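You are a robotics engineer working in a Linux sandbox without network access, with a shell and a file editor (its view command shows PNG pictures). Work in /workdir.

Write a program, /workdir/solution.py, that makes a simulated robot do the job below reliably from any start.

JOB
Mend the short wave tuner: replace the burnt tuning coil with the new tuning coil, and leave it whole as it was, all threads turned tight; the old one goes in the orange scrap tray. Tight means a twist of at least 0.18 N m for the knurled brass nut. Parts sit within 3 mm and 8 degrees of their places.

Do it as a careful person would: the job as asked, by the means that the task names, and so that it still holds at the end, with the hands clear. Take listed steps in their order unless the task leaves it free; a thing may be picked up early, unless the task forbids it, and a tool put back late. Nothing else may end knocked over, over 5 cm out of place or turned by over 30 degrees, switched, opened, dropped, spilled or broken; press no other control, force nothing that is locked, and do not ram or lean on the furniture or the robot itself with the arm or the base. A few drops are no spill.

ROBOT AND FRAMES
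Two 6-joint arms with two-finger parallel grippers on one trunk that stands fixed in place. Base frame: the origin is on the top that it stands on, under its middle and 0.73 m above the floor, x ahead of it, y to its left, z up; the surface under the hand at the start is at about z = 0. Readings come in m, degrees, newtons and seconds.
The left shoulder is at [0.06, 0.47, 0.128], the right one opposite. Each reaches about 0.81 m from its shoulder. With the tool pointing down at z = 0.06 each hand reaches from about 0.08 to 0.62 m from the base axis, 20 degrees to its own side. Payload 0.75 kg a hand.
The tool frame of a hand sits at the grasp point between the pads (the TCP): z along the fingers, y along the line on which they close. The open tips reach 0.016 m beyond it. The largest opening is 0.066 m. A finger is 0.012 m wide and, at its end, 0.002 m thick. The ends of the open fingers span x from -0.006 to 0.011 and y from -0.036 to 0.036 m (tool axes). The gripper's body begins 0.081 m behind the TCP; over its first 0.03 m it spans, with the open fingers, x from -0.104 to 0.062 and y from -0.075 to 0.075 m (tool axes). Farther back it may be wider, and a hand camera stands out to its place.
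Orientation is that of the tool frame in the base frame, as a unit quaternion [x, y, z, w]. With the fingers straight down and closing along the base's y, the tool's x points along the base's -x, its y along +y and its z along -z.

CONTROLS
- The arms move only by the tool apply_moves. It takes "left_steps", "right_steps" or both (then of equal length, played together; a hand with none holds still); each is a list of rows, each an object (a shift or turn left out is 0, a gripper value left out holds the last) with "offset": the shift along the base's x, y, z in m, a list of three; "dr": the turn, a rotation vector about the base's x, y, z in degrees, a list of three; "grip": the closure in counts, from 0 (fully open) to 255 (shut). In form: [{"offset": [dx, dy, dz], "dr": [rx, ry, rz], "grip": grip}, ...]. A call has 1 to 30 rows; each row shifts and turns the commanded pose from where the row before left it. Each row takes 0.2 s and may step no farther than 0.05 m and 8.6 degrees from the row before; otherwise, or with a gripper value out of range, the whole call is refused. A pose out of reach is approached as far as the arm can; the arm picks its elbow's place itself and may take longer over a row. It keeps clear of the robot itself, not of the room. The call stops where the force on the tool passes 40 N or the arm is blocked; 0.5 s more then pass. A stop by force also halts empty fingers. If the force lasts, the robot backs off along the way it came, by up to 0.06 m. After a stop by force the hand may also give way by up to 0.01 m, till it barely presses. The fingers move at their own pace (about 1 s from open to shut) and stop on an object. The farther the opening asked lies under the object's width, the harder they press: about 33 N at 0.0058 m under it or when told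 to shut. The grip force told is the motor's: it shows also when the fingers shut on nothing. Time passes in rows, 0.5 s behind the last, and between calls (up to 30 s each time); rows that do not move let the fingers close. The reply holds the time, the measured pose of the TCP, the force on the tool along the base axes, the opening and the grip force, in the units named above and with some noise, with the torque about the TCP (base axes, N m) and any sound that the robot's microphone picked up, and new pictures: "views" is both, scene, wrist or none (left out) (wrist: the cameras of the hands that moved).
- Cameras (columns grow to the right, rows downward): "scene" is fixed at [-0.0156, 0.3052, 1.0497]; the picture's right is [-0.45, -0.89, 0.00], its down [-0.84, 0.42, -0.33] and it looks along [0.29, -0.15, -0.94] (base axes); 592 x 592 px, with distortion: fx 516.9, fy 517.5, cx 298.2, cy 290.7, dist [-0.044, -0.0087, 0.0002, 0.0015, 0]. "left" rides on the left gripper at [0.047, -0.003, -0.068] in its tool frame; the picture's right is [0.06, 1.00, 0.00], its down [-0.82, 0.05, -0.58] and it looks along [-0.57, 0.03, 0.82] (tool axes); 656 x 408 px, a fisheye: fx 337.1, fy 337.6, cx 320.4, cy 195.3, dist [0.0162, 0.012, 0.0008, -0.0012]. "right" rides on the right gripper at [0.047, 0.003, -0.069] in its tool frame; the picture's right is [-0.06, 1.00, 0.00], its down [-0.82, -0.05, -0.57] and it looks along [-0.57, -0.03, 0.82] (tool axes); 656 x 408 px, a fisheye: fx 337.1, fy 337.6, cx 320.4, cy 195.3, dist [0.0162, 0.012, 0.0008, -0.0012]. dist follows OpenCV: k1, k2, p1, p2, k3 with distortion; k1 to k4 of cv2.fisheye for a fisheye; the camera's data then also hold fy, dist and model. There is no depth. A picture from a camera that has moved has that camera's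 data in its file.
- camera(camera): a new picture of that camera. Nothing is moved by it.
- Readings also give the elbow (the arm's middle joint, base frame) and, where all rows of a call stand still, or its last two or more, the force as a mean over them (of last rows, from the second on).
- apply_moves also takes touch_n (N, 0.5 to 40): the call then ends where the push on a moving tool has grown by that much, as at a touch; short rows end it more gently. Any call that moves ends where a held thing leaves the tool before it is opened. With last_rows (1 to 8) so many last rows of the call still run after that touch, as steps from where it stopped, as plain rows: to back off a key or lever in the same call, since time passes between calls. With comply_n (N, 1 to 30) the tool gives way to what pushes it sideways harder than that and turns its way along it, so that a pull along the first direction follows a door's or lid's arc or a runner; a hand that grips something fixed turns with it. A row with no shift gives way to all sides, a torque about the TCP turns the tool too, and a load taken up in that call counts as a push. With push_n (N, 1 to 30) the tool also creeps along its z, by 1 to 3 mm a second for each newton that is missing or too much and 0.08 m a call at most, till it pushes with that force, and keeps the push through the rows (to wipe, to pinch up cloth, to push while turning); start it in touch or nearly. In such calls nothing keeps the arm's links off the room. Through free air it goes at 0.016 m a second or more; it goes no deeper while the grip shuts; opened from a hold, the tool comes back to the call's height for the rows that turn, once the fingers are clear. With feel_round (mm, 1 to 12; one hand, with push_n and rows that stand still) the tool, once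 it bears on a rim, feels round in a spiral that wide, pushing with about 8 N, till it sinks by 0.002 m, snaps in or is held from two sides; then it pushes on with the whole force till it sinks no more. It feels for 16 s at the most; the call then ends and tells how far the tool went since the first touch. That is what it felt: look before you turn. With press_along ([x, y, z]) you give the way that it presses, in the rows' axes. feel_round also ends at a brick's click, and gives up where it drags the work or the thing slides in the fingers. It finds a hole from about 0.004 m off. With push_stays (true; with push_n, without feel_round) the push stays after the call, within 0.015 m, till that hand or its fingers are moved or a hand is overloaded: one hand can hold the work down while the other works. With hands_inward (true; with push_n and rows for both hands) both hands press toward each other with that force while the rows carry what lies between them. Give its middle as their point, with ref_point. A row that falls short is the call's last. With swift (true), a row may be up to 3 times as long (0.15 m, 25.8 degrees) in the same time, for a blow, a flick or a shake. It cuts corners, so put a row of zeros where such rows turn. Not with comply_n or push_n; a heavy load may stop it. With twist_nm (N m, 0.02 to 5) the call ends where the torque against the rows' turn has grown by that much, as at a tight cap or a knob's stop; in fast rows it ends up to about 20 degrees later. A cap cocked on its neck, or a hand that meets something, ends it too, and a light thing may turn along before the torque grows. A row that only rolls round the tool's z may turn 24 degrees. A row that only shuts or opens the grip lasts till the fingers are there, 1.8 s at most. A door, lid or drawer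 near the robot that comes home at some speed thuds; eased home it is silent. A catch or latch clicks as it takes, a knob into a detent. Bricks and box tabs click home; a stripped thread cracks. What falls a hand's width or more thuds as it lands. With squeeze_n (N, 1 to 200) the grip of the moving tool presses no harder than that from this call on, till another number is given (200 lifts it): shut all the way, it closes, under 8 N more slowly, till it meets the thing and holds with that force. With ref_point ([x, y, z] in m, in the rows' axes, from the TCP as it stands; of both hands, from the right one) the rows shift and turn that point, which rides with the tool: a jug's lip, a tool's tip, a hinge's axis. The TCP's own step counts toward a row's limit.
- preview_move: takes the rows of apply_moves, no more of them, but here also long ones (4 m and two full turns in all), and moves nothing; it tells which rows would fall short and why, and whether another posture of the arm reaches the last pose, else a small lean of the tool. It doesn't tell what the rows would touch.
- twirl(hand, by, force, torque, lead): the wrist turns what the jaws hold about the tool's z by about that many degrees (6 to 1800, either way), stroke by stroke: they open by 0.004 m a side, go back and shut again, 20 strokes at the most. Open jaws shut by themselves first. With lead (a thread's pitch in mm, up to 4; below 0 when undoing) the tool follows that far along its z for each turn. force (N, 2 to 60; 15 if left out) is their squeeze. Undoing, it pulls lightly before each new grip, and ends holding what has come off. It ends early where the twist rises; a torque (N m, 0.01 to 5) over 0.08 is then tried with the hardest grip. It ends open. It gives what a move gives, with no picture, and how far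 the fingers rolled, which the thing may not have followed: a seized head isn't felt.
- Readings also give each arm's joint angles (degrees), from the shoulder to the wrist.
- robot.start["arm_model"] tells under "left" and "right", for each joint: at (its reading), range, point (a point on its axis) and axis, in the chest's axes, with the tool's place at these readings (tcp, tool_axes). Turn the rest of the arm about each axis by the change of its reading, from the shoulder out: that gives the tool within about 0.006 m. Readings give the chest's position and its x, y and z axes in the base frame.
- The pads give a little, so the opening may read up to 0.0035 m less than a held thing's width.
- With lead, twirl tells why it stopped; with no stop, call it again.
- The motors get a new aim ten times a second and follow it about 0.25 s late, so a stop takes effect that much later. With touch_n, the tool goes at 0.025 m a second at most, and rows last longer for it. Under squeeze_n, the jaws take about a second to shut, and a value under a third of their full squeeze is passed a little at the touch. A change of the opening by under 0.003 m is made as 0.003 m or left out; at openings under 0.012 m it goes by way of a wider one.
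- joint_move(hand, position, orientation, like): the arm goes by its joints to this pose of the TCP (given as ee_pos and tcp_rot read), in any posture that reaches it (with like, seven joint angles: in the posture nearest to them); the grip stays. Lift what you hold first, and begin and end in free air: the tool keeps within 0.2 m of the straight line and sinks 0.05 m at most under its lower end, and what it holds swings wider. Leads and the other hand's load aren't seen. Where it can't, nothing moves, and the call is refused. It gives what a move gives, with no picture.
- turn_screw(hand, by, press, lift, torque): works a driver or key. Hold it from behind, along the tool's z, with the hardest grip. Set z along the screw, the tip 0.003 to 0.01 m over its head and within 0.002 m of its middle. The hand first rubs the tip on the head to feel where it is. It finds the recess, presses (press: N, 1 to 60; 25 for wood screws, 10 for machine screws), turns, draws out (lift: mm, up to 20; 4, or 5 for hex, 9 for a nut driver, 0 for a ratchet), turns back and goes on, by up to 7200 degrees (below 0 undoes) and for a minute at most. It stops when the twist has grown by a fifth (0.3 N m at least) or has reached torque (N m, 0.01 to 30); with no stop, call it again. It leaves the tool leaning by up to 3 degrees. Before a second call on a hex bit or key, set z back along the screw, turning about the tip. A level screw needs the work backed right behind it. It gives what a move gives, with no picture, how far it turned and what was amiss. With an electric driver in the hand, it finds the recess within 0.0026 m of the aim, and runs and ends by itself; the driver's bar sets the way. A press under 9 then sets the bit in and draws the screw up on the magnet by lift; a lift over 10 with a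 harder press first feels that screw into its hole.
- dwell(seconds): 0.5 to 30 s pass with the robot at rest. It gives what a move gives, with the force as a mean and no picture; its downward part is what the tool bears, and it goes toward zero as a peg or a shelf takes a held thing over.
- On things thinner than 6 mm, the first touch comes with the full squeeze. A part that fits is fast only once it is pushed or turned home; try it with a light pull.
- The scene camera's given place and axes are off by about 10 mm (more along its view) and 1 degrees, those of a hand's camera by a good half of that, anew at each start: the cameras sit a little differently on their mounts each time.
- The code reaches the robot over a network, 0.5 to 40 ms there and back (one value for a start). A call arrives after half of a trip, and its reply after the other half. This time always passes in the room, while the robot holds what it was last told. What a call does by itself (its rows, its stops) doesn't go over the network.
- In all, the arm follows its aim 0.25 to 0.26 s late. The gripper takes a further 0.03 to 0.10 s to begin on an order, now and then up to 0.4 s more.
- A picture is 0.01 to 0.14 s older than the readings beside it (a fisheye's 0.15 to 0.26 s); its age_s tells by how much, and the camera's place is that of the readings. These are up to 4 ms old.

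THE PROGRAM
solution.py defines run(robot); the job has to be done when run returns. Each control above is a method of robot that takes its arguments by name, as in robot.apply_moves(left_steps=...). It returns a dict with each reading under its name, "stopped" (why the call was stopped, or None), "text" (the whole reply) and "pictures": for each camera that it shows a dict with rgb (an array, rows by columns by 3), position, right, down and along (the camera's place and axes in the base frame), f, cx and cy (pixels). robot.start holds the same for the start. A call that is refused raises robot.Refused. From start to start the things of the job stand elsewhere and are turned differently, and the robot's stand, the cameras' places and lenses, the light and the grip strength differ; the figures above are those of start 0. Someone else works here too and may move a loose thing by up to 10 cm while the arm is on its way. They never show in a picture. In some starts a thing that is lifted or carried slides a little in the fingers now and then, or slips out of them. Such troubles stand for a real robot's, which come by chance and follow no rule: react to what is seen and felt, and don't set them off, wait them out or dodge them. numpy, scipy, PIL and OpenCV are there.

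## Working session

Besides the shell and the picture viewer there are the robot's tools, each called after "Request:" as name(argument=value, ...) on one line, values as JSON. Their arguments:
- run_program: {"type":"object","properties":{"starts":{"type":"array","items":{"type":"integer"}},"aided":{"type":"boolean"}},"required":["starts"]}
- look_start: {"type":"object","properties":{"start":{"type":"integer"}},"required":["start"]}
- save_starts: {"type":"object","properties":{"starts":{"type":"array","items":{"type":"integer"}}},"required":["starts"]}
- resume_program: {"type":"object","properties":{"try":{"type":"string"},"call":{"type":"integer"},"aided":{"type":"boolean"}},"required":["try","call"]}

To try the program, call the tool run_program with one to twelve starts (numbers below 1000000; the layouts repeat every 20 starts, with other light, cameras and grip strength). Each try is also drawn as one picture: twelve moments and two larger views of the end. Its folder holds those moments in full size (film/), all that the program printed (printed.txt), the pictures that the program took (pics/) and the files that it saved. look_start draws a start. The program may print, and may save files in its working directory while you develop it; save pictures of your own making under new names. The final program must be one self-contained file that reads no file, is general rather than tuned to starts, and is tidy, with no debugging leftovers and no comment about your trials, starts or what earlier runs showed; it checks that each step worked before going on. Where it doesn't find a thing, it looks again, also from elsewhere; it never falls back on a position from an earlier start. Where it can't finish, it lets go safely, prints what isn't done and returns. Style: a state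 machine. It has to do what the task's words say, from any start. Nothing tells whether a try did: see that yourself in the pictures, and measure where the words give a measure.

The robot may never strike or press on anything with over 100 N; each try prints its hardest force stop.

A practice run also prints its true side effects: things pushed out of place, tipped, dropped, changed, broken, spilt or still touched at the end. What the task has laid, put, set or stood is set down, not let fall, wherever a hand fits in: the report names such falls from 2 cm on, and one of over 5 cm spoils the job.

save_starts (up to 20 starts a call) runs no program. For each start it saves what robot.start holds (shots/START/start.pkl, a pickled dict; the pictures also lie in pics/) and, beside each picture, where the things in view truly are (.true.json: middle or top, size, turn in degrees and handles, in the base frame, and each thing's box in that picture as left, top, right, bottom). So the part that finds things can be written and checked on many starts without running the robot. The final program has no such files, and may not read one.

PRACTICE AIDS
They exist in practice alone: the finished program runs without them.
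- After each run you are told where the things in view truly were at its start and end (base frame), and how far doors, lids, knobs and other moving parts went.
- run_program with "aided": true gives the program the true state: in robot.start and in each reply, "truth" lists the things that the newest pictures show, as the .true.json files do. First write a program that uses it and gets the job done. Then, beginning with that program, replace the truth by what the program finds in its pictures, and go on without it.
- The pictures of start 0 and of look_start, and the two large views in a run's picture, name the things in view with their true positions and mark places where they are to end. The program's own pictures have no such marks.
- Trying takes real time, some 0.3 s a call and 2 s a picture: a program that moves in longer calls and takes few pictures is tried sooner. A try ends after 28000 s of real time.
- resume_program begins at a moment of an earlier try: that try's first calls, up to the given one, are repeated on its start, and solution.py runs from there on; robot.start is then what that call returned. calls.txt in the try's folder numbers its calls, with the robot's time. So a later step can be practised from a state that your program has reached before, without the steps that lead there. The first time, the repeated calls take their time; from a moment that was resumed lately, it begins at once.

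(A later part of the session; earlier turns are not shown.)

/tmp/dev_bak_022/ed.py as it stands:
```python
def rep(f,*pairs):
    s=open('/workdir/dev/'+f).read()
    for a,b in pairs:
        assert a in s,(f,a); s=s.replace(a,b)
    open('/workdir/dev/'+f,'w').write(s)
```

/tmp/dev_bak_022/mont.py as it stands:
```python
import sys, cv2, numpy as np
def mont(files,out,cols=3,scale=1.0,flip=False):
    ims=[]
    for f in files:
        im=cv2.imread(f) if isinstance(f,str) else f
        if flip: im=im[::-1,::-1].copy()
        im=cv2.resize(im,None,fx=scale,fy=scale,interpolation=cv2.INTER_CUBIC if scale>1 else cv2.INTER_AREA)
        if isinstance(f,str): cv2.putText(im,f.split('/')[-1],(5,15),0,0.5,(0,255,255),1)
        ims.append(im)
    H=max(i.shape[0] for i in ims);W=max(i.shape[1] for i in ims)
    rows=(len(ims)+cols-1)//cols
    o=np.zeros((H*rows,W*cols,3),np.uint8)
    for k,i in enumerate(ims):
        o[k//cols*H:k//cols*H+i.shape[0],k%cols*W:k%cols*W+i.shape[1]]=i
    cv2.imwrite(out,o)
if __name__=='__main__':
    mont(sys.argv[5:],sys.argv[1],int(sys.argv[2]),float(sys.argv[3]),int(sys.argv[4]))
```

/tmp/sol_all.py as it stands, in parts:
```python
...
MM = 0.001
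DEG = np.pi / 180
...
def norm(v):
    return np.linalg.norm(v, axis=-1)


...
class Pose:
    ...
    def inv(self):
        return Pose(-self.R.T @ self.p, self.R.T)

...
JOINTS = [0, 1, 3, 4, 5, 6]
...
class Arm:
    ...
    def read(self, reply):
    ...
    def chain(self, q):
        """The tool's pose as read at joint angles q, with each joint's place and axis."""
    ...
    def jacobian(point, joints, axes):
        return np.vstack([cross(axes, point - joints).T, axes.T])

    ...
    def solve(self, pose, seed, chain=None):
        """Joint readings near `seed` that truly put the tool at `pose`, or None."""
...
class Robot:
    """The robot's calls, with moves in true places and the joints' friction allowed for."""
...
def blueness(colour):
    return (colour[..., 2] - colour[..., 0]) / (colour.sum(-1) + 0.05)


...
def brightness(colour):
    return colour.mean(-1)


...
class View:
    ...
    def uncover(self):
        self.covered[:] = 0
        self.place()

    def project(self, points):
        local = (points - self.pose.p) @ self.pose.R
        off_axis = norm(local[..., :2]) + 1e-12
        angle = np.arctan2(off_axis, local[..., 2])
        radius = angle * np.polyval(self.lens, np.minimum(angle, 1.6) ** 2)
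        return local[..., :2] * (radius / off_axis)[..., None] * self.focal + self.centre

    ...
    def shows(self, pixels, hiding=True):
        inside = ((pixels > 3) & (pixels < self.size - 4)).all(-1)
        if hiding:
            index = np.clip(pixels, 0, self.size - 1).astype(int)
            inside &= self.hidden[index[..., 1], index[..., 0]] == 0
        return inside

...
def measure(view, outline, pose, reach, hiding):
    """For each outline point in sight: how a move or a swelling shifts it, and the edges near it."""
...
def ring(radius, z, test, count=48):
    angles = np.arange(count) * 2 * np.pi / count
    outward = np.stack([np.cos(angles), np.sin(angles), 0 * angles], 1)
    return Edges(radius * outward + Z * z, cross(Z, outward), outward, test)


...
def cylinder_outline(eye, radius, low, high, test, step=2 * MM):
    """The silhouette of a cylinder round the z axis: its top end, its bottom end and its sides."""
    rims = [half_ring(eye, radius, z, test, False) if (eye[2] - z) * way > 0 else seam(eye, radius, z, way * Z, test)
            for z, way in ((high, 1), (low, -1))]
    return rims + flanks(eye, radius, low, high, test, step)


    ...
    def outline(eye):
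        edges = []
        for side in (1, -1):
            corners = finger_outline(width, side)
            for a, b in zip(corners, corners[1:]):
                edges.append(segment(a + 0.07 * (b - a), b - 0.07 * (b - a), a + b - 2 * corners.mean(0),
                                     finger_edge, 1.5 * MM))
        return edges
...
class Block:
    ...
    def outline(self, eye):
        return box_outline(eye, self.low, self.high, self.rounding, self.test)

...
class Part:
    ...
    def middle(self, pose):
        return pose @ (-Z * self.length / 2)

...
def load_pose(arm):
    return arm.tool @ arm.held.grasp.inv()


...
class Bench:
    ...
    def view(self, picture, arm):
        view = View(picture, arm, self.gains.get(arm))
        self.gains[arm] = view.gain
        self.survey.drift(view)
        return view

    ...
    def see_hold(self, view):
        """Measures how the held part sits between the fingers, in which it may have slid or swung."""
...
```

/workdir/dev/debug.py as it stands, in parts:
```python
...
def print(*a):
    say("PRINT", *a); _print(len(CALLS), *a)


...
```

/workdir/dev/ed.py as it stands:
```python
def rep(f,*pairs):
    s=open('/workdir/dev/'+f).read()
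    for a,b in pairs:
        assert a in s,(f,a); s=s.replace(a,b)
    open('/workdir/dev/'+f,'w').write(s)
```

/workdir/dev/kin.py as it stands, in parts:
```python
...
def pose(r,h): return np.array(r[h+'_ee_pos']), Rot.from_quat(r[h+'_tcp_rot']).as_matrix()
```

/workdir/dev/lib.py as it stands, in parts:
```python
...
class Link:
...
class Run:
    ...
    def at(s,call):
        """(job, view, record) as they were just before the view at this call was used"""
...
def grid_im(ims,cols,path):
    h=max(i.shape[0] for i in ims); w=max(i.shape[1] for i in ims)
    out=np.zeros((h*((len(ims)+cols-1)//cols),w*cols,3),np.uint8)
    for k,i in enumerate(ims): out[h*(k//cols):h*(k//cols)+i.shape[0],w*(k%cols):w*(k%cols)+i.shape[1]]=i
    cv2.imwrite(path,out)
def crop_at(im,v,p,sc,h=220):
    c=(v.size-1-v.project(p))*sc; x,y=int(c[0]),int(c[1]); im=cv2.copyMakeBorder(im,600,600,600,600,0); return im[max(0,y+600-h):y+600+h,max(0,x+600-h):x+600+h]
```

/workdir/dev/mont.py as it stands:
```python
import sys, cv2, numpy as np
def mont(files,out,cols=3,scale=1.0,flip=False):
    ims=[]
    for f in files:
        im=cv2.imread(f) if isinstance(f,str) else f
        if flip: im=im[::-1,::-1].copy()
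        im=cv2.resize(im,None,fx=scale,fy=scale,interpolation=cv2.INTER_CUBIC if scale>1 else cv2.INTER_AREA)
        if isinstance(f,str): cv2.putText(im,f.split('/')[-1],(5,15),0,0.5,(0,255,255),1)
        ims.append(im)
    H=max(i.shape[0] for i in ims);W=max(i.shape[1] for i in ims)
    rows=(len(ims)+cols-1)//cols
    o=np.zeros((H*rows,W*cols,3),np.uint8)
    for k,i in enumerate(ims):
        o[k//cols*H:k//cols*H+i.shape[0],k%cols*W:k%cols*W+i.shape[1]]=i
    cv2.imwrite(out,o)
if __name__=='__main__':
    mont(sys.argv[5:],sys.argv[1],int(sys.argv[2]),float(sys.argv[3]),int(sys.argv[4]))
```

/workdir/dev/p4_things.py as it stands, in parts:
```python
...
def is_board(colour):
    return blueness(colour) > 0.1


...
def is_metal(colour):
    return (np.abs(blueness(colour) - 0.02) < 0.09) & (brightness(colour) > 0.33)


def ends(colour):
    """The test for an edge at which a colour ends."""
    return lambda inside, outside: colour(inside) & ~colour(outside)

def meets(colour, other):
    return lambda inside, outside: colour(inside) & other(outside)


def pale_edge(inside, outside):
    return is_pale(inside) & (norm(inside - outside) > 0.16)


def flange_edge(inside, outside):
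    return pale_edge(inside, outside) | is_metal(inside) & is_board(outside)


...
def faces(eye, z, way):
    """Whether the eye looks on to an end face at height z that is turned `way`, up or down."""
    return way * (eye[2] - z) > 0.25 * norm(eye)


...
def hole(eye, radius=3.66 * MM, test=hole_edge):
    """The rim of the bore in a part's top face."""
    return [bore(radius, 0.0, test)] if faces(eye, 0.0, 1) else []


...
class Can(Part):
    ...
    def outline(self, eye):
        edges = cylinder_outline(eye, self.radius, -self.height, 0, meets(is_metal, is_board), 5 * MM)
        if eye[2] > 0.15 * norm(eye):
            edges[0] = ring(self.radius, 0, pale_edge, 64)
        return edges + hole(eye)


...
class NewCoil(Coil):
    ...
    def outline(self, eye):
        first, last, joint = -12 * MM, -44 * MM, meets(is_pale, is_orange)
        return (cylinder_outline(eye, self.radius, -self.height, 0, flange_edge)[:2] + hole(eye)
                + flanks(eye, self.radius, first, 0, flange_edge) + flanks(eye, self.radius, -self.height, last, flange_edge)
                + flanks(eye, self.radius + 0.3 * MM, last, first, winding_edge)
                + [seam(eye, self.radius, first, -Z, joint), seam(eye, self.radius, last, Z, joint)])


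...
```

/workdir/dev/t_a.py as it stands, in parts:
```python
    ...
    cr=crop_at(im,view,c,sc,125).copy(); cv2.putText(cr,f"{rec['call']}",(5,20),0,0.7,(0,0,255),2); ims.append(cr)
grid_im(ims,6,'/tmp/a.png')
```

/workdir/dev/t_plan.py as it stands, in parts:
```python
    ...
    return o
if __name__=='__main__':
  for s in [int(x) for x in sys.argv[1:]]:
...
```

```bash
cd /workdir/dev; cat > t_b.py <<'E'
from lib import *
r=Run('023_start12')
for i in range(56,69):
    n,k,rep_=r.calls[i]
    if 'left_ee_pos' in rep_:
        st=k.get('left_steps') or []
        off=np.sum([s.get('offset',[0,0,0]) for s in st],0)*1e3 if st else 0
        dr=np.sum([s.get('dr',[0,0,0]) for s in st],0) if st else 0
        print(i+1,n,len(st),off,dr,np.array(rep_['left_ee_pos'])*1e3,np.array(rep_['left_joint angles'])[JOINTS],rep_['left_wrist_force'])
E
python3 t_b.py; grep -h "settle False" ../runs/02[23]*/log.txt ../runs/019*/log.txt | head -60; grep -c settle ../runs/02[23]*/log.txt
```

```text
57 apply_moves 1 [0. 0. 0.] [0 0 0] [342.6   7.3 148.7] [ 57.5  38.9  46.6   2.8  92.1 144.6] [3.0, -3.9, 1.9]
58 apply_moves 15 [-0.12 -0.01  0.  ] [  -2.69  -24.87 -288.48] [339.2   8.1 151.6] [  57.7   38.6   46.4    3.1   92.9 -144.7] [-4.0, 5.1, -1.0]
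59 dwell 0 0 0 [339.2   7.9 151.7] [  57.7   38.7   46.4    3.2   92.9 -145. ] [-3.1, 4.7, -2.3]
61 apply_moves 3 [ 4.4 -2.6  5.1] [-1.74  0.01  0.28] [342.6   4.5 156.1] [  57.3   38.6   45.7    3.8   92.2 -145.2] [-2.4, 3.0, -1.7]
62 apply_moves 3 [ -4.26   6.74 -10.51] [2.17 1.53 0.58] [339.5   9.  149.2] [  57.3   38.7   46.8    4.    92.8 -145.2] [0.4, -2.8, 1.1]
63 apply_moves 3 [ 4.78 -5.17 10.23] [-1.78 -1.49  0.17] [342.9   5.5 157. ] [  57.2   38.6   45.5    3.9   92.6 -144.8] [-5.4, 6.1, -1.9]
64 apply_moves 3 [-9.57  1.4  -9.13] [ 1.57  1.3  -1.34] [340.2   8.7 152.9] [  57.3   38.8   46.     3.9   93.2 -144.8] [1.1, -1.1, 1.0]
65 apply_moves 3 [ 2.91 -1.29  2.24] [-0.62 -0.55  0.11] [339.8   8.2 151.5] [  57.3   38.8   46.2    4.    93.1 -145. ] [-4.4, 7.5, -2.7]
66 apply_moves 3 [ 6.03 -0.18  6.11] [-0.95 -0.64  0.48] [342.2   5.5 157.4] [  57.3   38.9   44.9    4.    93.2 -145.2] [-4.4, 6.5, -1.2]
67 apply_moves 3 [-3.21  2.33 -6.66] [1.08 0.74 0.46] [341.9   6.6 149.2] [  57.3   39.    46.2    3.9   92.4 -145.2] [2.0, -3.3, 1.3]
68 apply_moves 1 [0. 0. 0.] [0 0 0] [341.3   6.9 149. ] [  57.3   39.    46.3    4.    92.5 -145.2] [-0.7, -1.4, -0.2]
69 apply_moves 5 [ 0.48 -0.21 39.92] [ 0.2  -0.03 -0.94] [341.7   7.5 190.4] [  57.2   42.6   31.7    4.   104.  -145.1] [-4.7, 6.6, -3.4]
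 422   settle False 6 [-0.9 -1.4  0.3 -0.6  0.4  0.2]
 441   settle False 6 [ 0.4 -0.8  1.2 -0.3 -0.  -0.1]
 469   settle False 6 [ 0.5  0.4 -0.7  0.5  0.3 -0. ]
 511   settle False 6 [-0.2  0.8 -0.4 -0.2 -0.   0.1]
 520   settle False 6 [ 1.1 -0.8  0.2  0.1  0.1  0.1]
 540   settle False 6 [-0.4 -0.2 -0.6 -0.2 -0.1  0.3]
 554   settle False 6 [ 0.4  0.1 -1.1  0.7  0.3 -0.1]
 594   settle False 7 [ 1.2  0.3  0.2  0.3  0.8 -0. ]
 617   settle False 6 [ 0.1 -0.6 -0.3 -0.1 -0.1  0.1]
 636   settle False 6 [ 0.3  0.9  0.1  0.3 -0.  -0.2]
 649   settle False 6 [ 0.4 -0.2 -0.3 -0.4 -0.3  0.1]
1312   settle False 6 [-0.4  0.1  2.6  0.1 -0.1 -0.1]
1431   settle False 7 [ 0.1 -2.6 -0.6 -0.5  0.1 -0.3]
1994   settle False 6 [ 0.4 -0.6  1.4 -0.1  0.   0.2]
2646   settle False 7 [ 0.5  0.7  0.  -0.  -0.1  0.1]
2671   settle False 6 [-0.2  0.7  0.3  0.   0.2  0. ]
2682   settle False 6 [0.  0.4 0.5 0.2 0.1 0. ]
2694   settle False 6 [-0.7  0.1  0.1  0.4  0.3 -0.1]
2731   settle False 7 [ 1.2 -0.8  0.  -0.7 -0.7  0.2]
3369   settle False 7 [ 4.3  1.6 -0.6  0.9  0.3  0.3]
3411   settle False 6 [-1.8  0.9 -1.2  0.9  0.2 -0. ]
3423   settle False 6 [ 2.2 -1.2  2.9 -0.3 -0.3  0. ]
3438   settle False 6 [ 3.4 -2.4  5.2 -0.  -0.1  0.1]
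3457   settle False 6 [-0.2  0.5  0.   0.1  0.   0. ]
3487   settle False 7 [ 0.3 -0.9  0.1  0.8  0.5 -0.1]
3500   settle False 7 [ 1.  -2.  -0.2 -0.3 -0.1 -0. ]
3842   settle False 7 [ 0.7  0.6  0.6 -0.1  0.6  0.1]
4149   settle False 7 [ 1.7  1.1 -0.8 -0.1  0.2  0.3]
4171   settle False 6 [ 0.9 -1.6  3.4 -0.2  0.1  0.1]
 117   settle False 7 [ 1.4  0.8  1.6  0.1 -0.3 -0. ]
 327   settle False 6 [ 0.5  0.3 -1.1  0.2  0.5 -0.2]
 193   settle False 3 [-1.1  0.2 -2.1 -0.4  0.4  1.3]
 309   settle False 6 [-0.8 -0.7 -0.2 -0.3  0.1  0.1]
 387   settle False 6 [-0.7  0.7 -0.3  0.3  0.2 -0.1]
 189   settle False 3 [ 1.8 -1.4 -1.2 -0.2  0.5  0.2]
 414   settle False 6 [-0.2 -0.7 -0.1 -0.  -0.1  0.1]
 493   settle False 7 [-1.  -1.2  0.6 -0.1 -0.  -0. ]
  42   settle False 7 [-0.9  0.8 -1.8  0.2  0.1 -0. ]
 110   settle False 7 [-0.7  0.6  0.8  0.5  0.4  0. ]
 127   settle False 7 [-0.4  1.5  0.9  0.5  0.5 -0. ]
 307   settle False 6 [-0.3  0.6 -1.7  0.3  0.2  0.1]
 425   settle False 6 [-0.8  1.3  2.3 -0.1  0.3  0.2]
 467   settle False 6 [-0.6 -0.9  0.9 -0.8  0.6 -0.1]
 518   settle False 6 [-0.5  0.2  0.9  0.1  0.1 -0.1]
 691   settle False 7 [ 0.1  0.1 -2.5  0.2  0.  -0. ]
 168   settle False 7 [ 0.2  0.9 -1.2  0.4 -0.1 -0.1]
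 201   settle False 3 [-1.1 -0.5 -2.2 -0.4  0.5 -0. ]
 325   settle False 6 [ 0.  -0.6 -0.6 -0.  -0.3 -0.2]
 404   settle False 6 [ 0.5  0.   3.3  0.5  0.3 -0. ]
  43   settle False 7 [ 1.   0.1  0.2  0.1 -0.4  0.1]
 199   settle False 7 [ 0.3 -0.8  2.1  0.1 -0.1 -0.2]
 285   settle False 6 [-0.3 -0.5 -0.4 -0.1 -0.5 -0.2]
 367   settle False 6 [-0.8 -0.3 -1.4 -0.1  0.1  0.1]
 433   settle False 6 [-1.4 -1.8 -0.7 -0.4  0.2 -0.1]
 452   settle False 6 [0.  0.3 0.6 0.1 0.1 0.1]
 469   settle False 6 [-0.4  0.1  1.  -0.6  0.3 -0. ]
 758   settle False 6 [-0.3 -1.1 -1.  -0.5  0.2  0.1]
 814   settle False 6 [ 0.1  0.6  0.5  0.3 -0.3  0.1]
  67   settle False 7 [-0.6  0.5  3.9  0.2  0.2  0.2]
 111   settle False 7 [-0.1  0.4 -1.3 -0.2 -0.1 -0. ]
../runs/022_start1/log.txt:135
../runs/022_start11/log.txt:20
../runs/022_start3/log.txt:29
../runs/022_start4/log.txt:32
../runs/022_start6/log.txt:29
../runs/022_start7/log.txt:34
../runs/022_start8/log.txt:20
../runs/022_start9/log.txt:53
../runs/023_start12/log.txt:32
../runs/023_start15/log.txt:21
```

```bash
cd /workdir/dev; cat > t_settle.py <<'E'
"""replays a run's calls through the current Arm model; prints how small steps of each joint came out"""
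from lib import *
import sys
D=[]
for name in sys.argv[1:]:
    r=Run(name); rb=Robot(Link(r.d['start']))
    last={a:np.zeros(6) for a in rb.arms}
    for i,(n,k,rep_) in enumerate(r.calls):
        if 'left_ee_pos' not in rep_: continue
        before={a:a.q.copy() for a in rb.arms}
        for a in rb.arms: a.read(rep_)
        for a in rb.arms:
            st=k.get(a.name+'_steps'); dq=a.q-before[a]
            if st and len(st)==3 and 'offset' in st[0]:
                ch=np.r_[np.sum([s['offset'] for s in st],0),np.sum([s['dr'] for s in st],0)*DEG]
                t,j,ax=a.chain(a.q); da=np.linalg.solve(a.jacobian(t.p,j,ax),ch)
                if np.abs(da).max()<3*DEG: D.append((da,dq,last[a].copy(),len(name)*0+sys.argv.index(name)))
            last[a]=np.where(np.abs(dq)>0.06*DEG,np.sign(dq),last[a])
da,dq,last,run=[np.array(x) for x in zip(*D)]; da/=DEG; dq/=DEG
for j in range(6):
    print('joint',j)
    for rev in (False,True):
        m=(np.sign(da[:,j])!=last[:,j])==rev
        row=[]
        for lo,hi in ((0.05,.15),(.15,.3),(.3,.45),(.45,.6),(.6,.8),(.8,1),(1,1.3),(1.3,1.7),(1.7,3)):
            s=m&(np.abs(da[:,j])>=lo)&(np.abs(da[:,j])<hi)
            if s.sum()>4:
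                lost=np.abs(da[s,j])-dq[s,j]*np.sign(da[s,j]); row.append(f"{lo}-{hi}: n{s.sum()} lost {np.median(lost):.2f}±{lost.std():.2f}")
        print('  rev' if rev else '  same',' | '.join(row))
E
python3 t_settle.py 022_start1 022_start3 022_start4 022_start6 022_start7 022_start9 023_start12 023_start15 019_start0 019_start10
```

```text
joint 0
  same 0.05-0.15: n58 lost 0.05±0.11 | 0.15-0.3: n88 lost 0.19±0.12 | 0.3-0.45: n26 lost 0.30±0.60 | 0.45-0.6: n12 lost 0.37±0.16 | 0.6-0.8: n7 lost 0.30±0.28
  rev 0.05-0.15: n87 lost 0.11±0.11 | 0.15-0.3: n134 lost 0.21±0.07 | 0.3-0.45: n60 lost 0.34±0.09 | 0.45-0.6: n117 lost 0.45±0.13 | 0.6-0.8: n150 lost 0.59±0.18 | 0.8-1: n54 lost 0.65±0.18 | 1-1.3: n23 lost 0.65±0.27 | 1.3-1.7: n9 lost 1.14±0.08
joint 1
  same 0.05-0.15: n59 lost 0.04±0.11 | 0.15-0.3: n689 lost 0.15±0.17 | 0.3-0.45: n86 lost 0.23±0.18 | 0.45-0.6: n66 lost 0.48±0.28 | 0.6-0.8: n47 lost 0.67±0.31 | 0.8-1: n14 lost 0.85±0.30
  rev 0.05-0.15: n47 lost 0.07±0.09 | 0.15-0.3: n284 lost 0.22±0.15 | 0.3-0.45: n97 lost 0.39±0.12 | 0.45-0.6: n69 lost 0.56±0.11 | 0.6-0.8: n56 lost 0.67±0.16 | 0.8-1: n86 lost 0.88±0.23 | 1-1.3: n47 lost 1.05±0.32 | 1.3-1.7: n24 lost 1.32±0.59 | 1.7-3: n21 lost 1.22±0.43
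joint 2
  same 0.05-0.15: n126 lost 0.04±0.21 | 0.15-0.3: n80 lost -0.03±0.29 | 0.3-0.45: n30 lost 0.06±0.30 | 0.45-0.6: n26 lost 0.23±0.27 | 0.6-0.8: n16 lost 0.16±0.45 | 0.8-1: n18 lost 0.38±0.37 | 1-1.3: n12 lost 0.45±0.56 | 1.7-3: n20 lost 0.45±0.60
  rev 0.05-0.15: n150 lost 0.11±0.32 | 0.15-0.3: n132 lost 0.26±0.26 | 0.3-0.45: n62 lost 0.39±0.23 | 0.45-0.6: n54 lost 0.49±0.23 | 0.6-0.8: n80 lost 0.47±0.35 | 0.8-1: n92 lost 0.60±0.35 | 1-1.3: n125 lost 0.59±0.35 | 1.3-1.7: n47 lost 0.72±0.44 | 1.7-3: n32 lost 1.00±0.35
joint 3
  same 0.05-0.15: n120 lost -0.02±0.19 | 0.15-0.3: n87 lost 0.08±0.18 | 0.3-0.45: n53 lost 0.14±0.23 | 0.45-0.6: n31 lost 0.19±0.25 | 0.6-0.8: n15 lost 0.25±0.23 | 0.8-1: n12 lost 0.22±0.20 | 1-1.3: n10 lost 0.23±0.17
  rev 0.05-0.15: n152 lost 0.03±0.16 | 0.15-0.3: n240 lost 0.12±0.14 | 0.3-0.45: n181 lost 0.19±0.16 | 0.45-0.6: n94 lost 0.26±0.18 | 0.6-0.8: n58 lost 0.28±0.29 | 0.8-1: n23 lost 0.38±0.29 | 1-1.3: n37 lost 0.54±0.35 | 1.3-1.7: n23 lost 0.58±0.24
joint 4
  same 0.05-0.15: n135 lost -0.08±0.30 | 0.15-0.3: n122 lost 0.00±0.27 | 0.3-0.45: n53 lost 0.11±0.30 | 0.45-0.6: n31 lost 0.18±0.26 | 0.6-0.8: n34 lost 0.15±0.31 | 0.8-1: n19 lost 0.20±0.29 | 1-1.3: n22 lost 0.19±0.35 | 1.3-1.7: n7 lost -0.00±0.22 | 1.7-3: n15 lost -0.01±0.35
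  rev 0.05-0.15: n114 lost -0.03±0.31 | 0.15-0.3: n197 lost 0.01±0.25 | 0.3-0.45: n222 lost 0.07±0.29 | 0.45-0.6: n128 lost 0.08±0.31 | 0.6-0.8: n64 lost 0.14±0.34 | 0.8-1: n39 lost 0.24±0.36 | 1-1.3: n31 lost 0.26±0.40 | 1.3-1.7: n6 lost 0.35±0.17 | 1.7-3: n16 lost 0.56±0.50
joint 5
  same 0.05-0.15: n109 lost -0.08±0.19 | 0.15-0.3: n69 lost 0.07±0.23 | 0.3-0.45: n21 lost -0.08±0.25 | 0.45-0.6: n14 lost 0.18±0.36 | 0.6-0.8: n10 lost 0.66±0.40 | 0.8-1: n11 lost 0.50±0.35
  rev 0.05-0.15: n128 lost 0.03±0.21 | 0.15-0.3: n59 lost 0.25±0.15 | 0.3-0.45: n48 lost 0.37±0.13 | 0.45-0.6: n156 lost 0.47±0.15 | 0.6-0.8: n248 lost 0.56±0.20 | 0.8-1: n125 lost 0.67±0.25 | 1-1.3: n99 lost 0.72±0.23 | 1.3-1.7: n33 lost 0.80±0.28
```

```bash
cd /workdir; for r in runs/019* runs/022* runs/023*; do echo $r $(grep -c "hold True" $r/log.txt) $(grep "hold False" $r/log.txt | awk '{print $1":"$5}' | head -12 | tr '\n' ' '); done; cat dev/t_reg.py; grep -h "hold True" runs/022_start{3,4,6,7}/log.txt | awk '{print $5}' | tr '\n' ' '
```

```text
runs/019_start0 15 270:36/0.29
runs/019_start10 18
runs/019_start16 19 356:40/0.38
runs/019_start2 15 311:49/0.39 391:36/0.38
runs/022_start1 60
runs/022_start11 15
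runs/022_start3 16
runs/022_start4 16
runs/022_start6 14 279:44/0.40 316:38/0.37
runs/022_start7 17
runs/022_start8 14 355:36/0.37
runs/022_start9 28
runs/023_start12 15 428:35/0.35 521:9/0.19
runs/023_start15 14 375:10/0.22 424:22/0.22
"""replay all see/hold of given runs; print only anomalies"""
from lib import *
import lib,re
TRUE={NUT:"knurled brass nut",CAN:"screening can",NEW:"new tuning coil",BURNT:"burnt tuning coil",TRAY:"orange scrap tray",TUNER:"tuner case",STAND:""}
L=[]; _pl=plausible
def pl(f): L.append(f); return _pl(f)
lib.plausible=pl
RAT=[]
def rwr(view,part,found):
    flipped = part.flipped(found.pose)
    other = fit(view, part.outline, flipped, part.doubt, view.reach(flipped.p, spread(2 * MM, 0)))
    RAT.append(merit(other)/merit(found))
    return other if merit(other) > 1.12 * merit(found) else found
if len(sys.argv)>1 and sys.argv[1]=='-r': Bench.right_way_round=staticmethod(rwr); sys.argv.pop(1)
stats={}
for run in sys.argv[1:]:
    r=Run(run); todo={}
    for l in open(f'/workdir/runs/{run}/log.txt'):
        m=re.match(r' *(\d+) +(tuner|hold|see (?:nut|can|new coil|burnt coil))( .*)',l)
        if m and 0<int(m[1])<1300: todo.setdefault(int(m[1]),[]).append((m[2],m[3]))
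    for c,what in todo.items():
        job,v,rec=r.at(c); b=job.bench; b.survey.covariance*=0.02; b.board=np.array([[b.tuner.p[0]-.145,-.5],[.53,.5]])
        tt=[t for t in rec['truth'] or [] if t['name']=='tuner case']
        off=(b.tuner@np.array([0,.04,0])-tt[0]['centre'])*[1,1,0] if tt else np.zeros(3)
        for w,old in what:
            if w=='tuner': b.see_tuner(v); continue
            RAT.clear()
            if w=='hold': t=v.arm.held.part; p=load_pose(v.arm) if b.see_hold(v) else None; p=p and load_pose(v.arm)
            else: t=PARTS[w[4:]]; p=b.see(v,t)
            tr=[x for x in rec['truth'] or [] if x['name']==TRUE[t] and 'centre' in x]
            key=(w[:4],t.name,'rod' if t in b.on_rod else '')
            if p is None or not tr:
                if tr and 'None' not in old and 'False' not in old: print(run,c,w,t.name,'LOST',L[-1].found,round(L[-1].share,2))
                continue
            e=(t.middle(p)-tr[0]['centre']-off)*1e3; dt=np.arccos(np.clip(p.axis[2],-1,1))/DEG-tr[0]['tilt']
            stats.setdefault(key,[]).append((norm(e),abs(dt),L[-1].share,RAT[0] if RAT else 0))
            if (abs(dt)>9 or norm(e[:2])>5 or (RAT and RAT[0]>1.05)) and t is not BURNT: print(run,c,w,t.name,e.round(1),round(dt),L[-1].found,round(L[-1].share,2),np.round(RAT,2),'dist',norm(p.p-v.pose.p).round(2))
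for k,s in sorted(stats.items()): s=np.array(s); print(k,len(s),'med',np.median(s,0).round(2),'min share',s[:,2].min().round(2))
46/0.82 48/0.86 58/0.62 48/0.51 68/0.93 47/0.67 73/0.59 74/0.60 77/0.63 50/0.48 48/0.51 64/0.68 52/0.55 48/0.86 52/0.93 52/0.93 36/0.67 50/0.93 64/0.67 44/0.46 70/0.96 51/0.70 55/0.45 56/0.46 56/0.46 40/0.42 43/0.44 73/0.74 57/0.59 48/0.91 49/0.91 53/1.00 50/0.91 42/0.76 55/0.57 47/0.49 63/0.88 50/0.70 74/0.66 50/0.45 53/0.58 61/0.67 57/0.64 37/0.70 42/0.81 38/0.73 42/0.78 46/0.87 68/0.67 52/0.51 67/0.93 37/0.53 59/0.48 57/0.46 67/0.54 46/0.44 48/0.49 60/0.62 58/0.60 56/0.58 50/0.94 43/0.81 52/0.98 
```

```bash
cd /workdir/dev; cp -r /workdir/dev /tmp/dev_bak_023; time python3 t_reg.py -r 022_start3 022_start4 022_start6 022_start7 022_start8 023_start12 023_start15 019_start0 019_start2 2>&1 | tail -50
```

```text
022_start3 152 see new coil new coil [-1.4  0.3  0.3] 1 99 0.72 [1.1] dist 0.37
022_start7 235 see can can [4.8 2.5 0.3] 1 68 0.52 [0.05] dist 0.26
022_start7 283 see new coil new coil [-3.8  3.9  0.2] 0 120 0.78 [0.56] dist 0.11
023_start12 176 see new coil new coil [ 1.2 -5.8  3.4] 0 35 0.66 [1.37] dist 0.31
023_start12 279 see new coil new coil [-2.9  0.5  0.1] 0 122 0.88 [2.01] dist 0.22
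023_start12 313 hold new coil [-5.1 -1.5  2.2] -1 57 0.56 [] dist 0.09
023_start12 338 hold new coil [-7.3 -2.4  3.8] -1 49 0.49 [] dist 0.09
023_start12 368 hold new coil [-5.  -1.4  2.6] -3 46 0.45 [] dist 0.09
023_start12 401 hold new coil [-8.8 -2.3  4.4] -1 49 0.49 [] dist 0.09
023_start12 524 hold can [-3.9 -3.9  3.2] -1 33 0.7 [] dist 0.09
023_start12 537 see can can [-0.8 -2.9  0.5] -1 71 0.99 [1.37] dist 0.23
023_start12 540 see can can [-4.7 -3.8  2.8] 0 54 0.57 [1.32] dist 0.09
023_start12 544 see can can [-1.  -2.6  0.7] -1 70 0.97 [1.19] dist 0.23
023_start15 390 see can can [-1.3  1.6  1. ] 0 86 0.65 [1.11] dist 0.2
023_start15 397 see can can [-1.   2.1  0.4] 0 66 0.92 [1.13] dist 0.23
023_start15 407 see can can [-2.7  0.8  0.4] -1 26 0.47 [1.08] dist 0.14
023_start15 463 see can can [-2.3 -1.1  0.2] 1 43 0.6 [1.34] dist 0.18
023_start15 470 see can can [-1.6 -0.3  0.5] 0 39 0.54 [2.1] dist 0.18
023_start15 477 see can can [-2.4 -0.8  0.3] 1 43 0.6 [1.34] dist 0.18
023_start15 484 see can can [-1.5  0.1  0.9] 0 37 0.51 [2.55] dist 0.18
023_start15 491 see can can [-2.5 -0.7  0.3] 1 45 0.62 [1.35] dist 0.18
023_start15 498 see can can [-1.6 -0.2  0.6] 0 35 0.49 [2.28] dist 0.18
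023_start15 505 see can can [-2.5 -0.9  0.4] 1 43 0.6 [1.58] dist 0.18
023_start15 512 see can can [-1.  -1.3  0.4] 1 36 0.5 [2.01] dist 0.18
023_start15 519 see can can [-2.3 -0.9  0.3] 1 45 0.62 [1.59] dist 0.18
023_start15 526 see can can [-1.7 -0.3  0.8] 0 42 0.58 [3.29] dist 0.18
023_start15 533 see can can [-2.3 -1.   0.3] 1 45 0.62 [1.21] dist 0.18
023_start15 540 see can can [-1.  -1.2  0.7] 1 36 0.5 [1.9] dist 0.18
023_start15 547 see can can [-2.3 -1.1  0.3] 0 44 0.61 [1.34] dist 0.18
023_start15 554 see can can [-1.6 -0.5  0.4] 0 36 0.5 [2.01] dist 0.18
023_start15 561 see can can [-2.6 -1.   0.3] 1 44 0.61 [1.29] dist 0.18
023_start15 568 see can can [-0.9 -1.5  0.5] 1 40 0.56 [2.48] dist 0.18
023_start15 575 see can can [-2.7 -0.8  0.2] 1 44 0.61 [1.29] dist 0.18
('hold', 'burnt coil', '') 18 med [2.48 1.66 0.78 0.  ] min share 0.51
('hold', 'can', '') 42 med [1.9  0.34 0.62 0.  ] min share 0.44
('hold', 'new coil', '') 44 med [1.75 0.73 0.65 0.  ] min share 0.41
('hold', 'nut', '') 37 med [1.4  0.66 0.88 0.  ] min share 0.67
('see ', 'burnt coil', '') 19 med [2.82 0.92 0.79 1.  ] min share 0.53
('see ', 'burnt coil', 'rod') 38 med [1.08 2.16 0.8  0.  ] min share 0.59
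('see ', 'can', '') 107 med [2.37 0.5  0.75 1.  ] min share 0.4
('see ', 'can', 'rod') 28 med [1.16 0.24 0.62 0.  ] min share 0.61
('see ', 'new coil', '') 43 med [2.28 0.34 0.85 0.52] min share 0.66
('see ', 'new coil', 'rod') 34 med [1.49 0.89 0.61 0.  ] min share 0.49
('see ', 'nut', '') 56 med [2.72 1.48 0.93 0.7 ] min share 0.43
('see ', 'nut', 'rod') 161 med [0.72 0.75 0.89 0.  ] min share 0.69
real	1m16.452s
user	1m15.907s
sys	0m0.517s
```

```bash
cd /workdir; dev/L 023_start12 292 470 175 | grep -v "view\|exert"
```

```text
 292   see new coil 121/0.88 [448.8 190.7  26. ]  err [-3.9  6.7  1.2] tilt 92/90
 296   settle True 3 [ 0.2 -0.4 -0.1 -0.6  0.3  0.3]
 297 gripped l w 31.4 up 0.9 tw 0.05 load [106.2 176.6  26. ]
 303   feel 7.0 True 6 l w 31.4 up -1.3 tw 0.07 load [107.  175.2  33. ]
 306   hold True 3 91/0.86 change [-1.7  0.2 -0.1  0.2 -2.9 -0.2] err [-4.8  5.3 -0.6] tilt 90/90
 309   hold True 8 50/0.48 change [ 0.9 -0.1 -2.6 -0.1 -1.6  0.1] err [-2.9  2.5  2.7] tilt 2/1
 313   hold True 8 57/0.56 change [ 0.7  0.1 -2.1  0.1 -1.1 -0.1] err [-5.7  2.4  2.2] tilt 1/2
 314   settle True 0 [ 0.5  0.  -0.9 -0.   0.2  0.1]
 318   feel -8.4 False 4 l w 31.4 up 5.1 tw -0.08 load [  1.   -2.3 195.5]
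 320   settle True 1 [ 0.3 -0.1 -0.8 -0.3  0.2 -0.2]
 325   feel -8.3 False 5 l w 31.4 up 4.6 tw 0.00 load [  1.    0.3 195.2]
 329   settle True 3 [ 0.1  0.1 -0.7 -0.   0.3 -0. ]
 335   feel -8.2 False 6 l w 31.4 up 6.7 tw -0.10 load [  0.9   0.8 195.1]
 338   hold True 8 49/0.49 change [ 1.2  0.2 -3.3  0.3 -1.7 -0.4] err [-8.   1.5  3.8] tilt 2/3
 345   settle False 6 [-0.1 -0.7 -1.3 -0.3  0.1  0. ]
 348   feel -8.8 False 3 l w 31.4 up 5.5 tw 0.02 load [ -0.7   1.5 196.6]
 355   settle False 6 [ 1.1  0.9 -1.  -0.  -0.6 -0.1]
 356   feel -8.5 False 1 l w 31.4 up 6.6 tw -0.07 load [ -2.3  -0.9 196.5]
 363   settle False 6 [-0.2  0.3 -1.2  0.3  0.3 -0.3]
 365   feel -8.8 False 2 l w 31.4 up 5.8 tw -0.02 load [ -0.9  -1.3 196.6]
 368   hold True 8 46/0.45 change [-1.  -0.2  2.7 -0.3  1.5  0.4] err [-5.7  2.5  2.6] tilt 2/5
 375   settle False 6 [-1.4  0.1 -0.6  0.1 -0.4  0.3]
 377   feel -8.0 False 2 l w 31.4 up 4.7 tw -0.05 load [  2.4  -1.4 195.6]
 384   settle False 6 [ 0.7 -1.5 -0.1 -0.5 -0.7 -0.1]
 386   feel -7.6 False 2 l w 31.4 up 4.8 tw -0.11 load [  2.4   1.3 195.5]
 393   settle False 6 [ 1.   0.2 -0.1 -0.2  0.6  0.3]
 398   feel -7.6 False 5 l w 31.4 up 6.5 tw 0.01 load [  1.2   2.2 195.7]
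 401   hold True 8 49/0.49 change [ 1.7  0.6 -4.5  0.8 -2.8 -0.9] err [-9.5  1.6  4.4] tilt 3/4
 408   settle False 6 [-1.8 -1.2 -1.5  0.   0.2 -0.3]
 409   feel -9.0 False 1 l w 31.4 up 6.5 tw -0.12 load [  3.   4. 197.]
 416   settle False 6 [ 0.2  1.9 -2.   0.2  0.5  0.7]
 417   feel -9.5 False 1 l w 31.4 up 5.3 tw 0.02 load [ -1.4   1.  197.4]
 424   settle False 6 [-0.2  0.4 -2.   0.5  0.5  0.2]
 425   feel -9.5 False 1 l w 31.4 up 11.7 tw 0.01 load [ -2.6   1.3 197.5]
 428   hold False 8 35/0.35 change [0. 0. 0. 0. 0. 0.] err [-9.3  1.4  4.4] tilt 1/7
 435   settle False 6 [-0.3 -0.1 -1.7  0.7  0.2  0.3]
 436   feel -9.2 False 1 l w 31.4 up 8.9 tw 0.05 load [ -3.1   0.4 197.4]
 443   settle False 6 [ 2.2  1.1  0.8 -0.5 -0.1 -0.1]
 447   feel -6.7 True 4 l w 31.4 up 3.2 tw -0.09 load [ -5.8  -4.3 186.7]
 449   hold True 8 43/0.41 change [-2.5 -0.5  6.4 -0.6  4.8  0.8] err [-4.9  2.4  2.1] tilt 5/7
 451   feel -8.3 False 1 l w 31.4 up 5.5 tw -0.09 load [ -6.   -2.  128.2]
 451 lowered 2.2 l w 31.4 up 5.5 tw -0.09 load [ -6.   -2.  128.2]
 454 STATE lay_on_new_coil
 458   see new coil 93/0.59 [342.7  13.2 125.8] rod err [-2.5  3.6 -0.2] tilt 1/0
 458 STATE plug_new_coil
 461   see new coil 91/0.59 [343.5  13.1 125.3] rod err [-1.6  3.6 -0.7] tilt 1/0
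 461 plan new coil ('left', 0, array([57.2, 39.6, 51.3,  4. , 87.5, -2.2]))
 465   see new coil 88/0.59 [343.1  13.6 126. ] rod err [-2.1  4.   0. ] tilt 1/0
```

```bash
cd /workdir/dev; cat > t_b.py <<'E'
from lib import *
def show(view,outline,pose,sc=2):
    im=cv2.resize(np.clip(view.image[:,:,::-1]*255,0,255).astype(np.uint8),None,fx=sc,fy=sc,interpolation=cv2.INTER_CUBIC)
    for e in outline(pose.inv()@view.pose.p):
        if len(e.points)==0: continue
        px=view.project(pose@e.points); ok=view.shows(px)
        _,off=measure(view,lambda _:[e],pose,3,True); good=np.zeros(len(px),bool); good[ok]=np.abs(off).min(1)<1.5
        for p,o,g in zip(px,ok,good): cv2.circle(im,tuple(int(x) for x in np.clip((p+0.5)*sc-0.5,-1e4,1e4)*16),24,(0,255,0) if g else (0,0,255) if o else (255,0,0),-1,cv2.LINE_AA,4)
    return im[::-1,::-1].copy()
if __name__=='__main__':
    r=Run(sys.argv[1]); ims=[]
    for c in map(int,sys.argv[2:]):
        job,v,rec=r.at(c); ok=job.bench.see_hold(v); v.uncover(); p=load_pose(v.arm)
        im=show(v,v.arm.held.part.outline,p,1.8)
        cr=crop_at(im,v,v.arm.held.part.middle(p),1.8,260).copy(); cv2.putText(cr,f"{rec['call']} {ok}",(5,20),0,0.7,(0,0,255),2); ims.append(cr)
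    grid_im(ims,3,'/tmp/a.png')
E
cp t_b.py t_show.py; python3 t_show.py 023_start12 306 309 313 338 401 449
```

```text
(no output)
```

View /tmp/a.png

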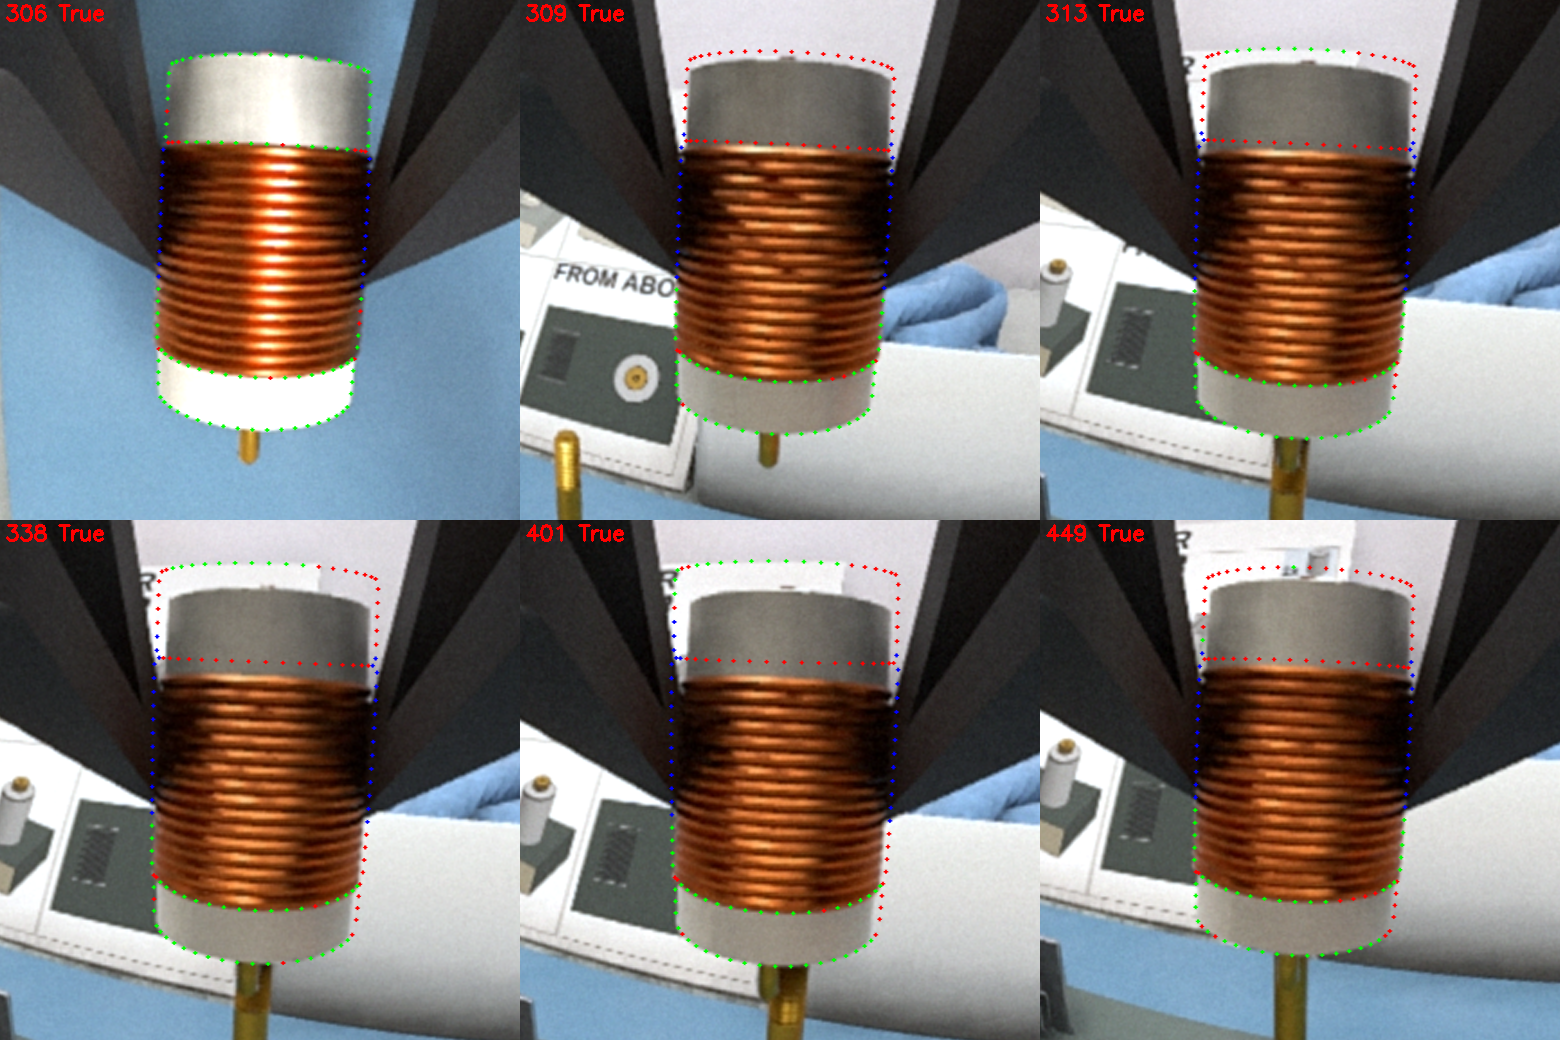

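```bash
cd /workdir/dev; python3 - <<'E'
from ed import rep
rep('p4_things.py',
("""    return (np.abs(blueness(colour) - 0.02) < 0.09) & (brightness(colour) > 0.33)
""","""    return (np.abs(blueness(colour) - 0.02) < 0.09) & (brightness(colour) > 0.33)


def is_grey(colour):
    return (np.abs(blueness(colour) - 0.01) < 0.09) & (brightness(colour) > 0.24)
"""),
("""def flange_edge(inside, outside):
    return pale_edge(inside, outside) | is_metal(inside) & is_board(outside)
""","""def grey_edge(inside, outside):
    return is_grey(inside) & ((norm(inside - outside) > 0.16) | is_board(outside))


def mouth_edge(inside, outside):
    return (brightness(inside) < 0.36) & (brightness(outside) > brightness(inside) + 0.1)
"""),
("""        edges = cylinder_outline(eye, self.radius, -self.height, 0, meets(is_metal, is_board), 5 * MM)
        if eye[2] > 0.15 * norm(eye):
            edges[0] = ring(self.radius, 0, pale_edge, 64)
        return edges + hole(eye)
""","""        edges = cylinder_outline(eye, self.radius, -self.height, 0, grey_edge, 5 * MM)
        if faces(eye, 0.0, 1):
            edges[0] = ring(self.radius, 0, grey_edge, 64)
        if faces(eye, -self.height, -1):
            edges[1] = ring(self.radius - 1 * MM, -self.height, mouth_edge, 64)
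        return edges + hole(eye)
"""),
("meets(is_pale, is_orange)","meets(is_grey, is_orange)"),
)
s=open('p4_things.py').read().replace('flange_edge','grey_edge'); open('p4_things.py','w').write(s)
E
time python3 t_reg.py -r 022_start3 022_start4 022_start6 022_start7 022_start8 023_start12 023_start15 019_start0 019_start2 2>&1 | tail -50;  python3 t_show.py 023_start12 309 313 338 401 521 524
```

```text
022_start3 152 see new coil new coil [-1.4  0.2  0.3] 0 102 0.74 [1.09] dist 0.37
022_start7 235 see can can [4.8 2.3 0.4] 1 70 0.53 [0.02] dist 0.26
022_start7 283 see new coil new coil [-3.7  3.9  0.2] 0 126 0.82 [0.61] dist 0.11
023_start12 279 see new coil new coil [-2.9  0.4  0.1] 0 127 0.92 [1.76] dist 0.22
023_start12 524 hold can [-3.8 -4.   3.2] -1 39 0.83 [] dist 0.09
023_start12 540 see can can [-4.7 -3.9  2.8] 0 75 0.8 [2.44] dist 0.09
023_start12 547 see can can [-4.7  0.5 -0.3] -1 77 0.7 [2.92] dist 0.19
023_start12 554 see can can [-4.5  0.5 -0.4] -1 73 0.66 [2.08] dist 0.19
023_start12 561 see can can [-4.5  0.5 -0.4] -1 71 0.65 [2.79] dist 0.19
023_start12 568 see can can [-4.5  0.3 -0.4] -1 84 0.76 [3.06] dist 0.19
023_start12 575 see can can [-4.4  0.4 -0.4] -1 73 0.66 [2.85] dist 0.19
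023_start12 582 see can can [-4.7  0.3 -0.3] -1 74 0.67 [2.49] dist 0.18
023_start12 589 see can can [-4.6  0.3 -0.4] -1 75 0.69 [3.29] dist 0.18
023_start12 596 see can can [-4.6  0.5 -0.4] -1 72 0.66 [2.9] dist 0.18
023_start12 603 see can can [-4.5  0.3 -0.3] -1 72 0.66 [3.17] dist 0.19
023_start12 610 see can can [-4.6  0.2 -0.4] -1 76 0.7 [2.63] dist 0.19
023_start12 617 see can can [-4.5  0.3 -0.4] -1 75 0.69 [2.66] dist 0.19
023_start12 624 see can can [-4.6  0.4 -0.3] -1 74 0.67 [3.17] dist 0.19
023_start12 631 see can can [-4.5  0.5 -0.4] -1 75 0.69 [3.01] dist 0.19
023_start12 638 see can can [-4.5  0.3 -0.4] -1 75 0.68 [3.12] dist 0.19
023_start12 645 see can can [-4.6  0.6 -0.3] -1 76 0.69 [2.82] dist 0.19
023_start12 652 see can can [-4.6  0.5 -0.4] -1 72 0.65 [2.16] dist 0.19
023_start12 659 see can can [-4.6  0.4 -0.3] -1 76 0.69 [2.82] dist 0.19
023_start12 666 see can can [-4.6  0.2 -0.4] -1 79 0.72 [2.93] dist 0.18
023_start15 400 see can can [-4.2 -0.1 -0.4] -1 79 0.72 [3.64] dist 0.18
023_start15 470 see can can [-0.4 -2.3 -0.3] -1 85 0.77 [2.29] dist 0.18
023_start15 484 see can can [-0.2 -2.3 -0.3] -1 80 0.73 [2.6] dist 0.18
023_start15 498 see can can [-0.4 -2.4 -0.3] -1 82 0.75 [3.31] dist 0.18
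023_start15 512 see can can [-0.4 -2.3 -0.3] -1 82 0.75 [2.83] dist 0.18
023_start15 526 see can can [-0.4 -2.6 -0.3] -1 76 0.7 [1.96] dist 0.18
023_start15 540 see can can [-0.3 -2.3 -0.4] -1 74 0.68 [2.31] dist 0.18
023_start15 554 see can can [-0.5 -2.6 -0.4] -1 77 0.71 [2.6] dist 0.18
023_start15 568 see can can [-0.4 -2.4 -0.4] -1 79 0.72 [1.8] dist 0.18
019_start2 391 hold can [10.2 -2.5 -1.2] 15 44 0.47 [] dist 0.07
('hold', 'burnt coil', '') 18 med [2.48 1.66 0.78 0.  ] min share 0.51
('hold', 'can', '') 45 med [2.03 0.35 0.7  0.  ] min share 0.44
('hold', 'new coil', '') 45 med [1.7  0.53 0.74 0.  ] min share 0.59
('hold', 'nut', '') 37 med [1.4  0.66 0.88 0.  ] min share 0.67
('see ', 'burnt coil', '') 19 med [2.82 0.92 0.79 1.  ] min share 0.53
('see ', 'burnt coil', 'rod') 38 med [1.08 2.16 0.8  0.  ] min share 0.59
('see ', 'can', '') 128 med [2.56 0.74 0.73 0.98] min share 0.41
('see ', 'can', 'rod') 28 med [1.21 0.22 0.71 0.  ] min share 0.64
('see ', 'new coil', '') 43 med [2.27 0.31 0.87 0.57] min share 0.62
('see ', 'new coil', 'rod') 34 med [1.49 0.89 0.63 0.  ] min share 0.5
('see ', 'nut', '') 56 med [2.72 1.48 0.93 0.7 ] min share 0.43
('see ', 'nut', 'rod') 161 med [0.72 0.75 0.89 0.  ] min share 0.69
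real	1m6.508s
user	1m6.280s
sys	0m0.346s
```

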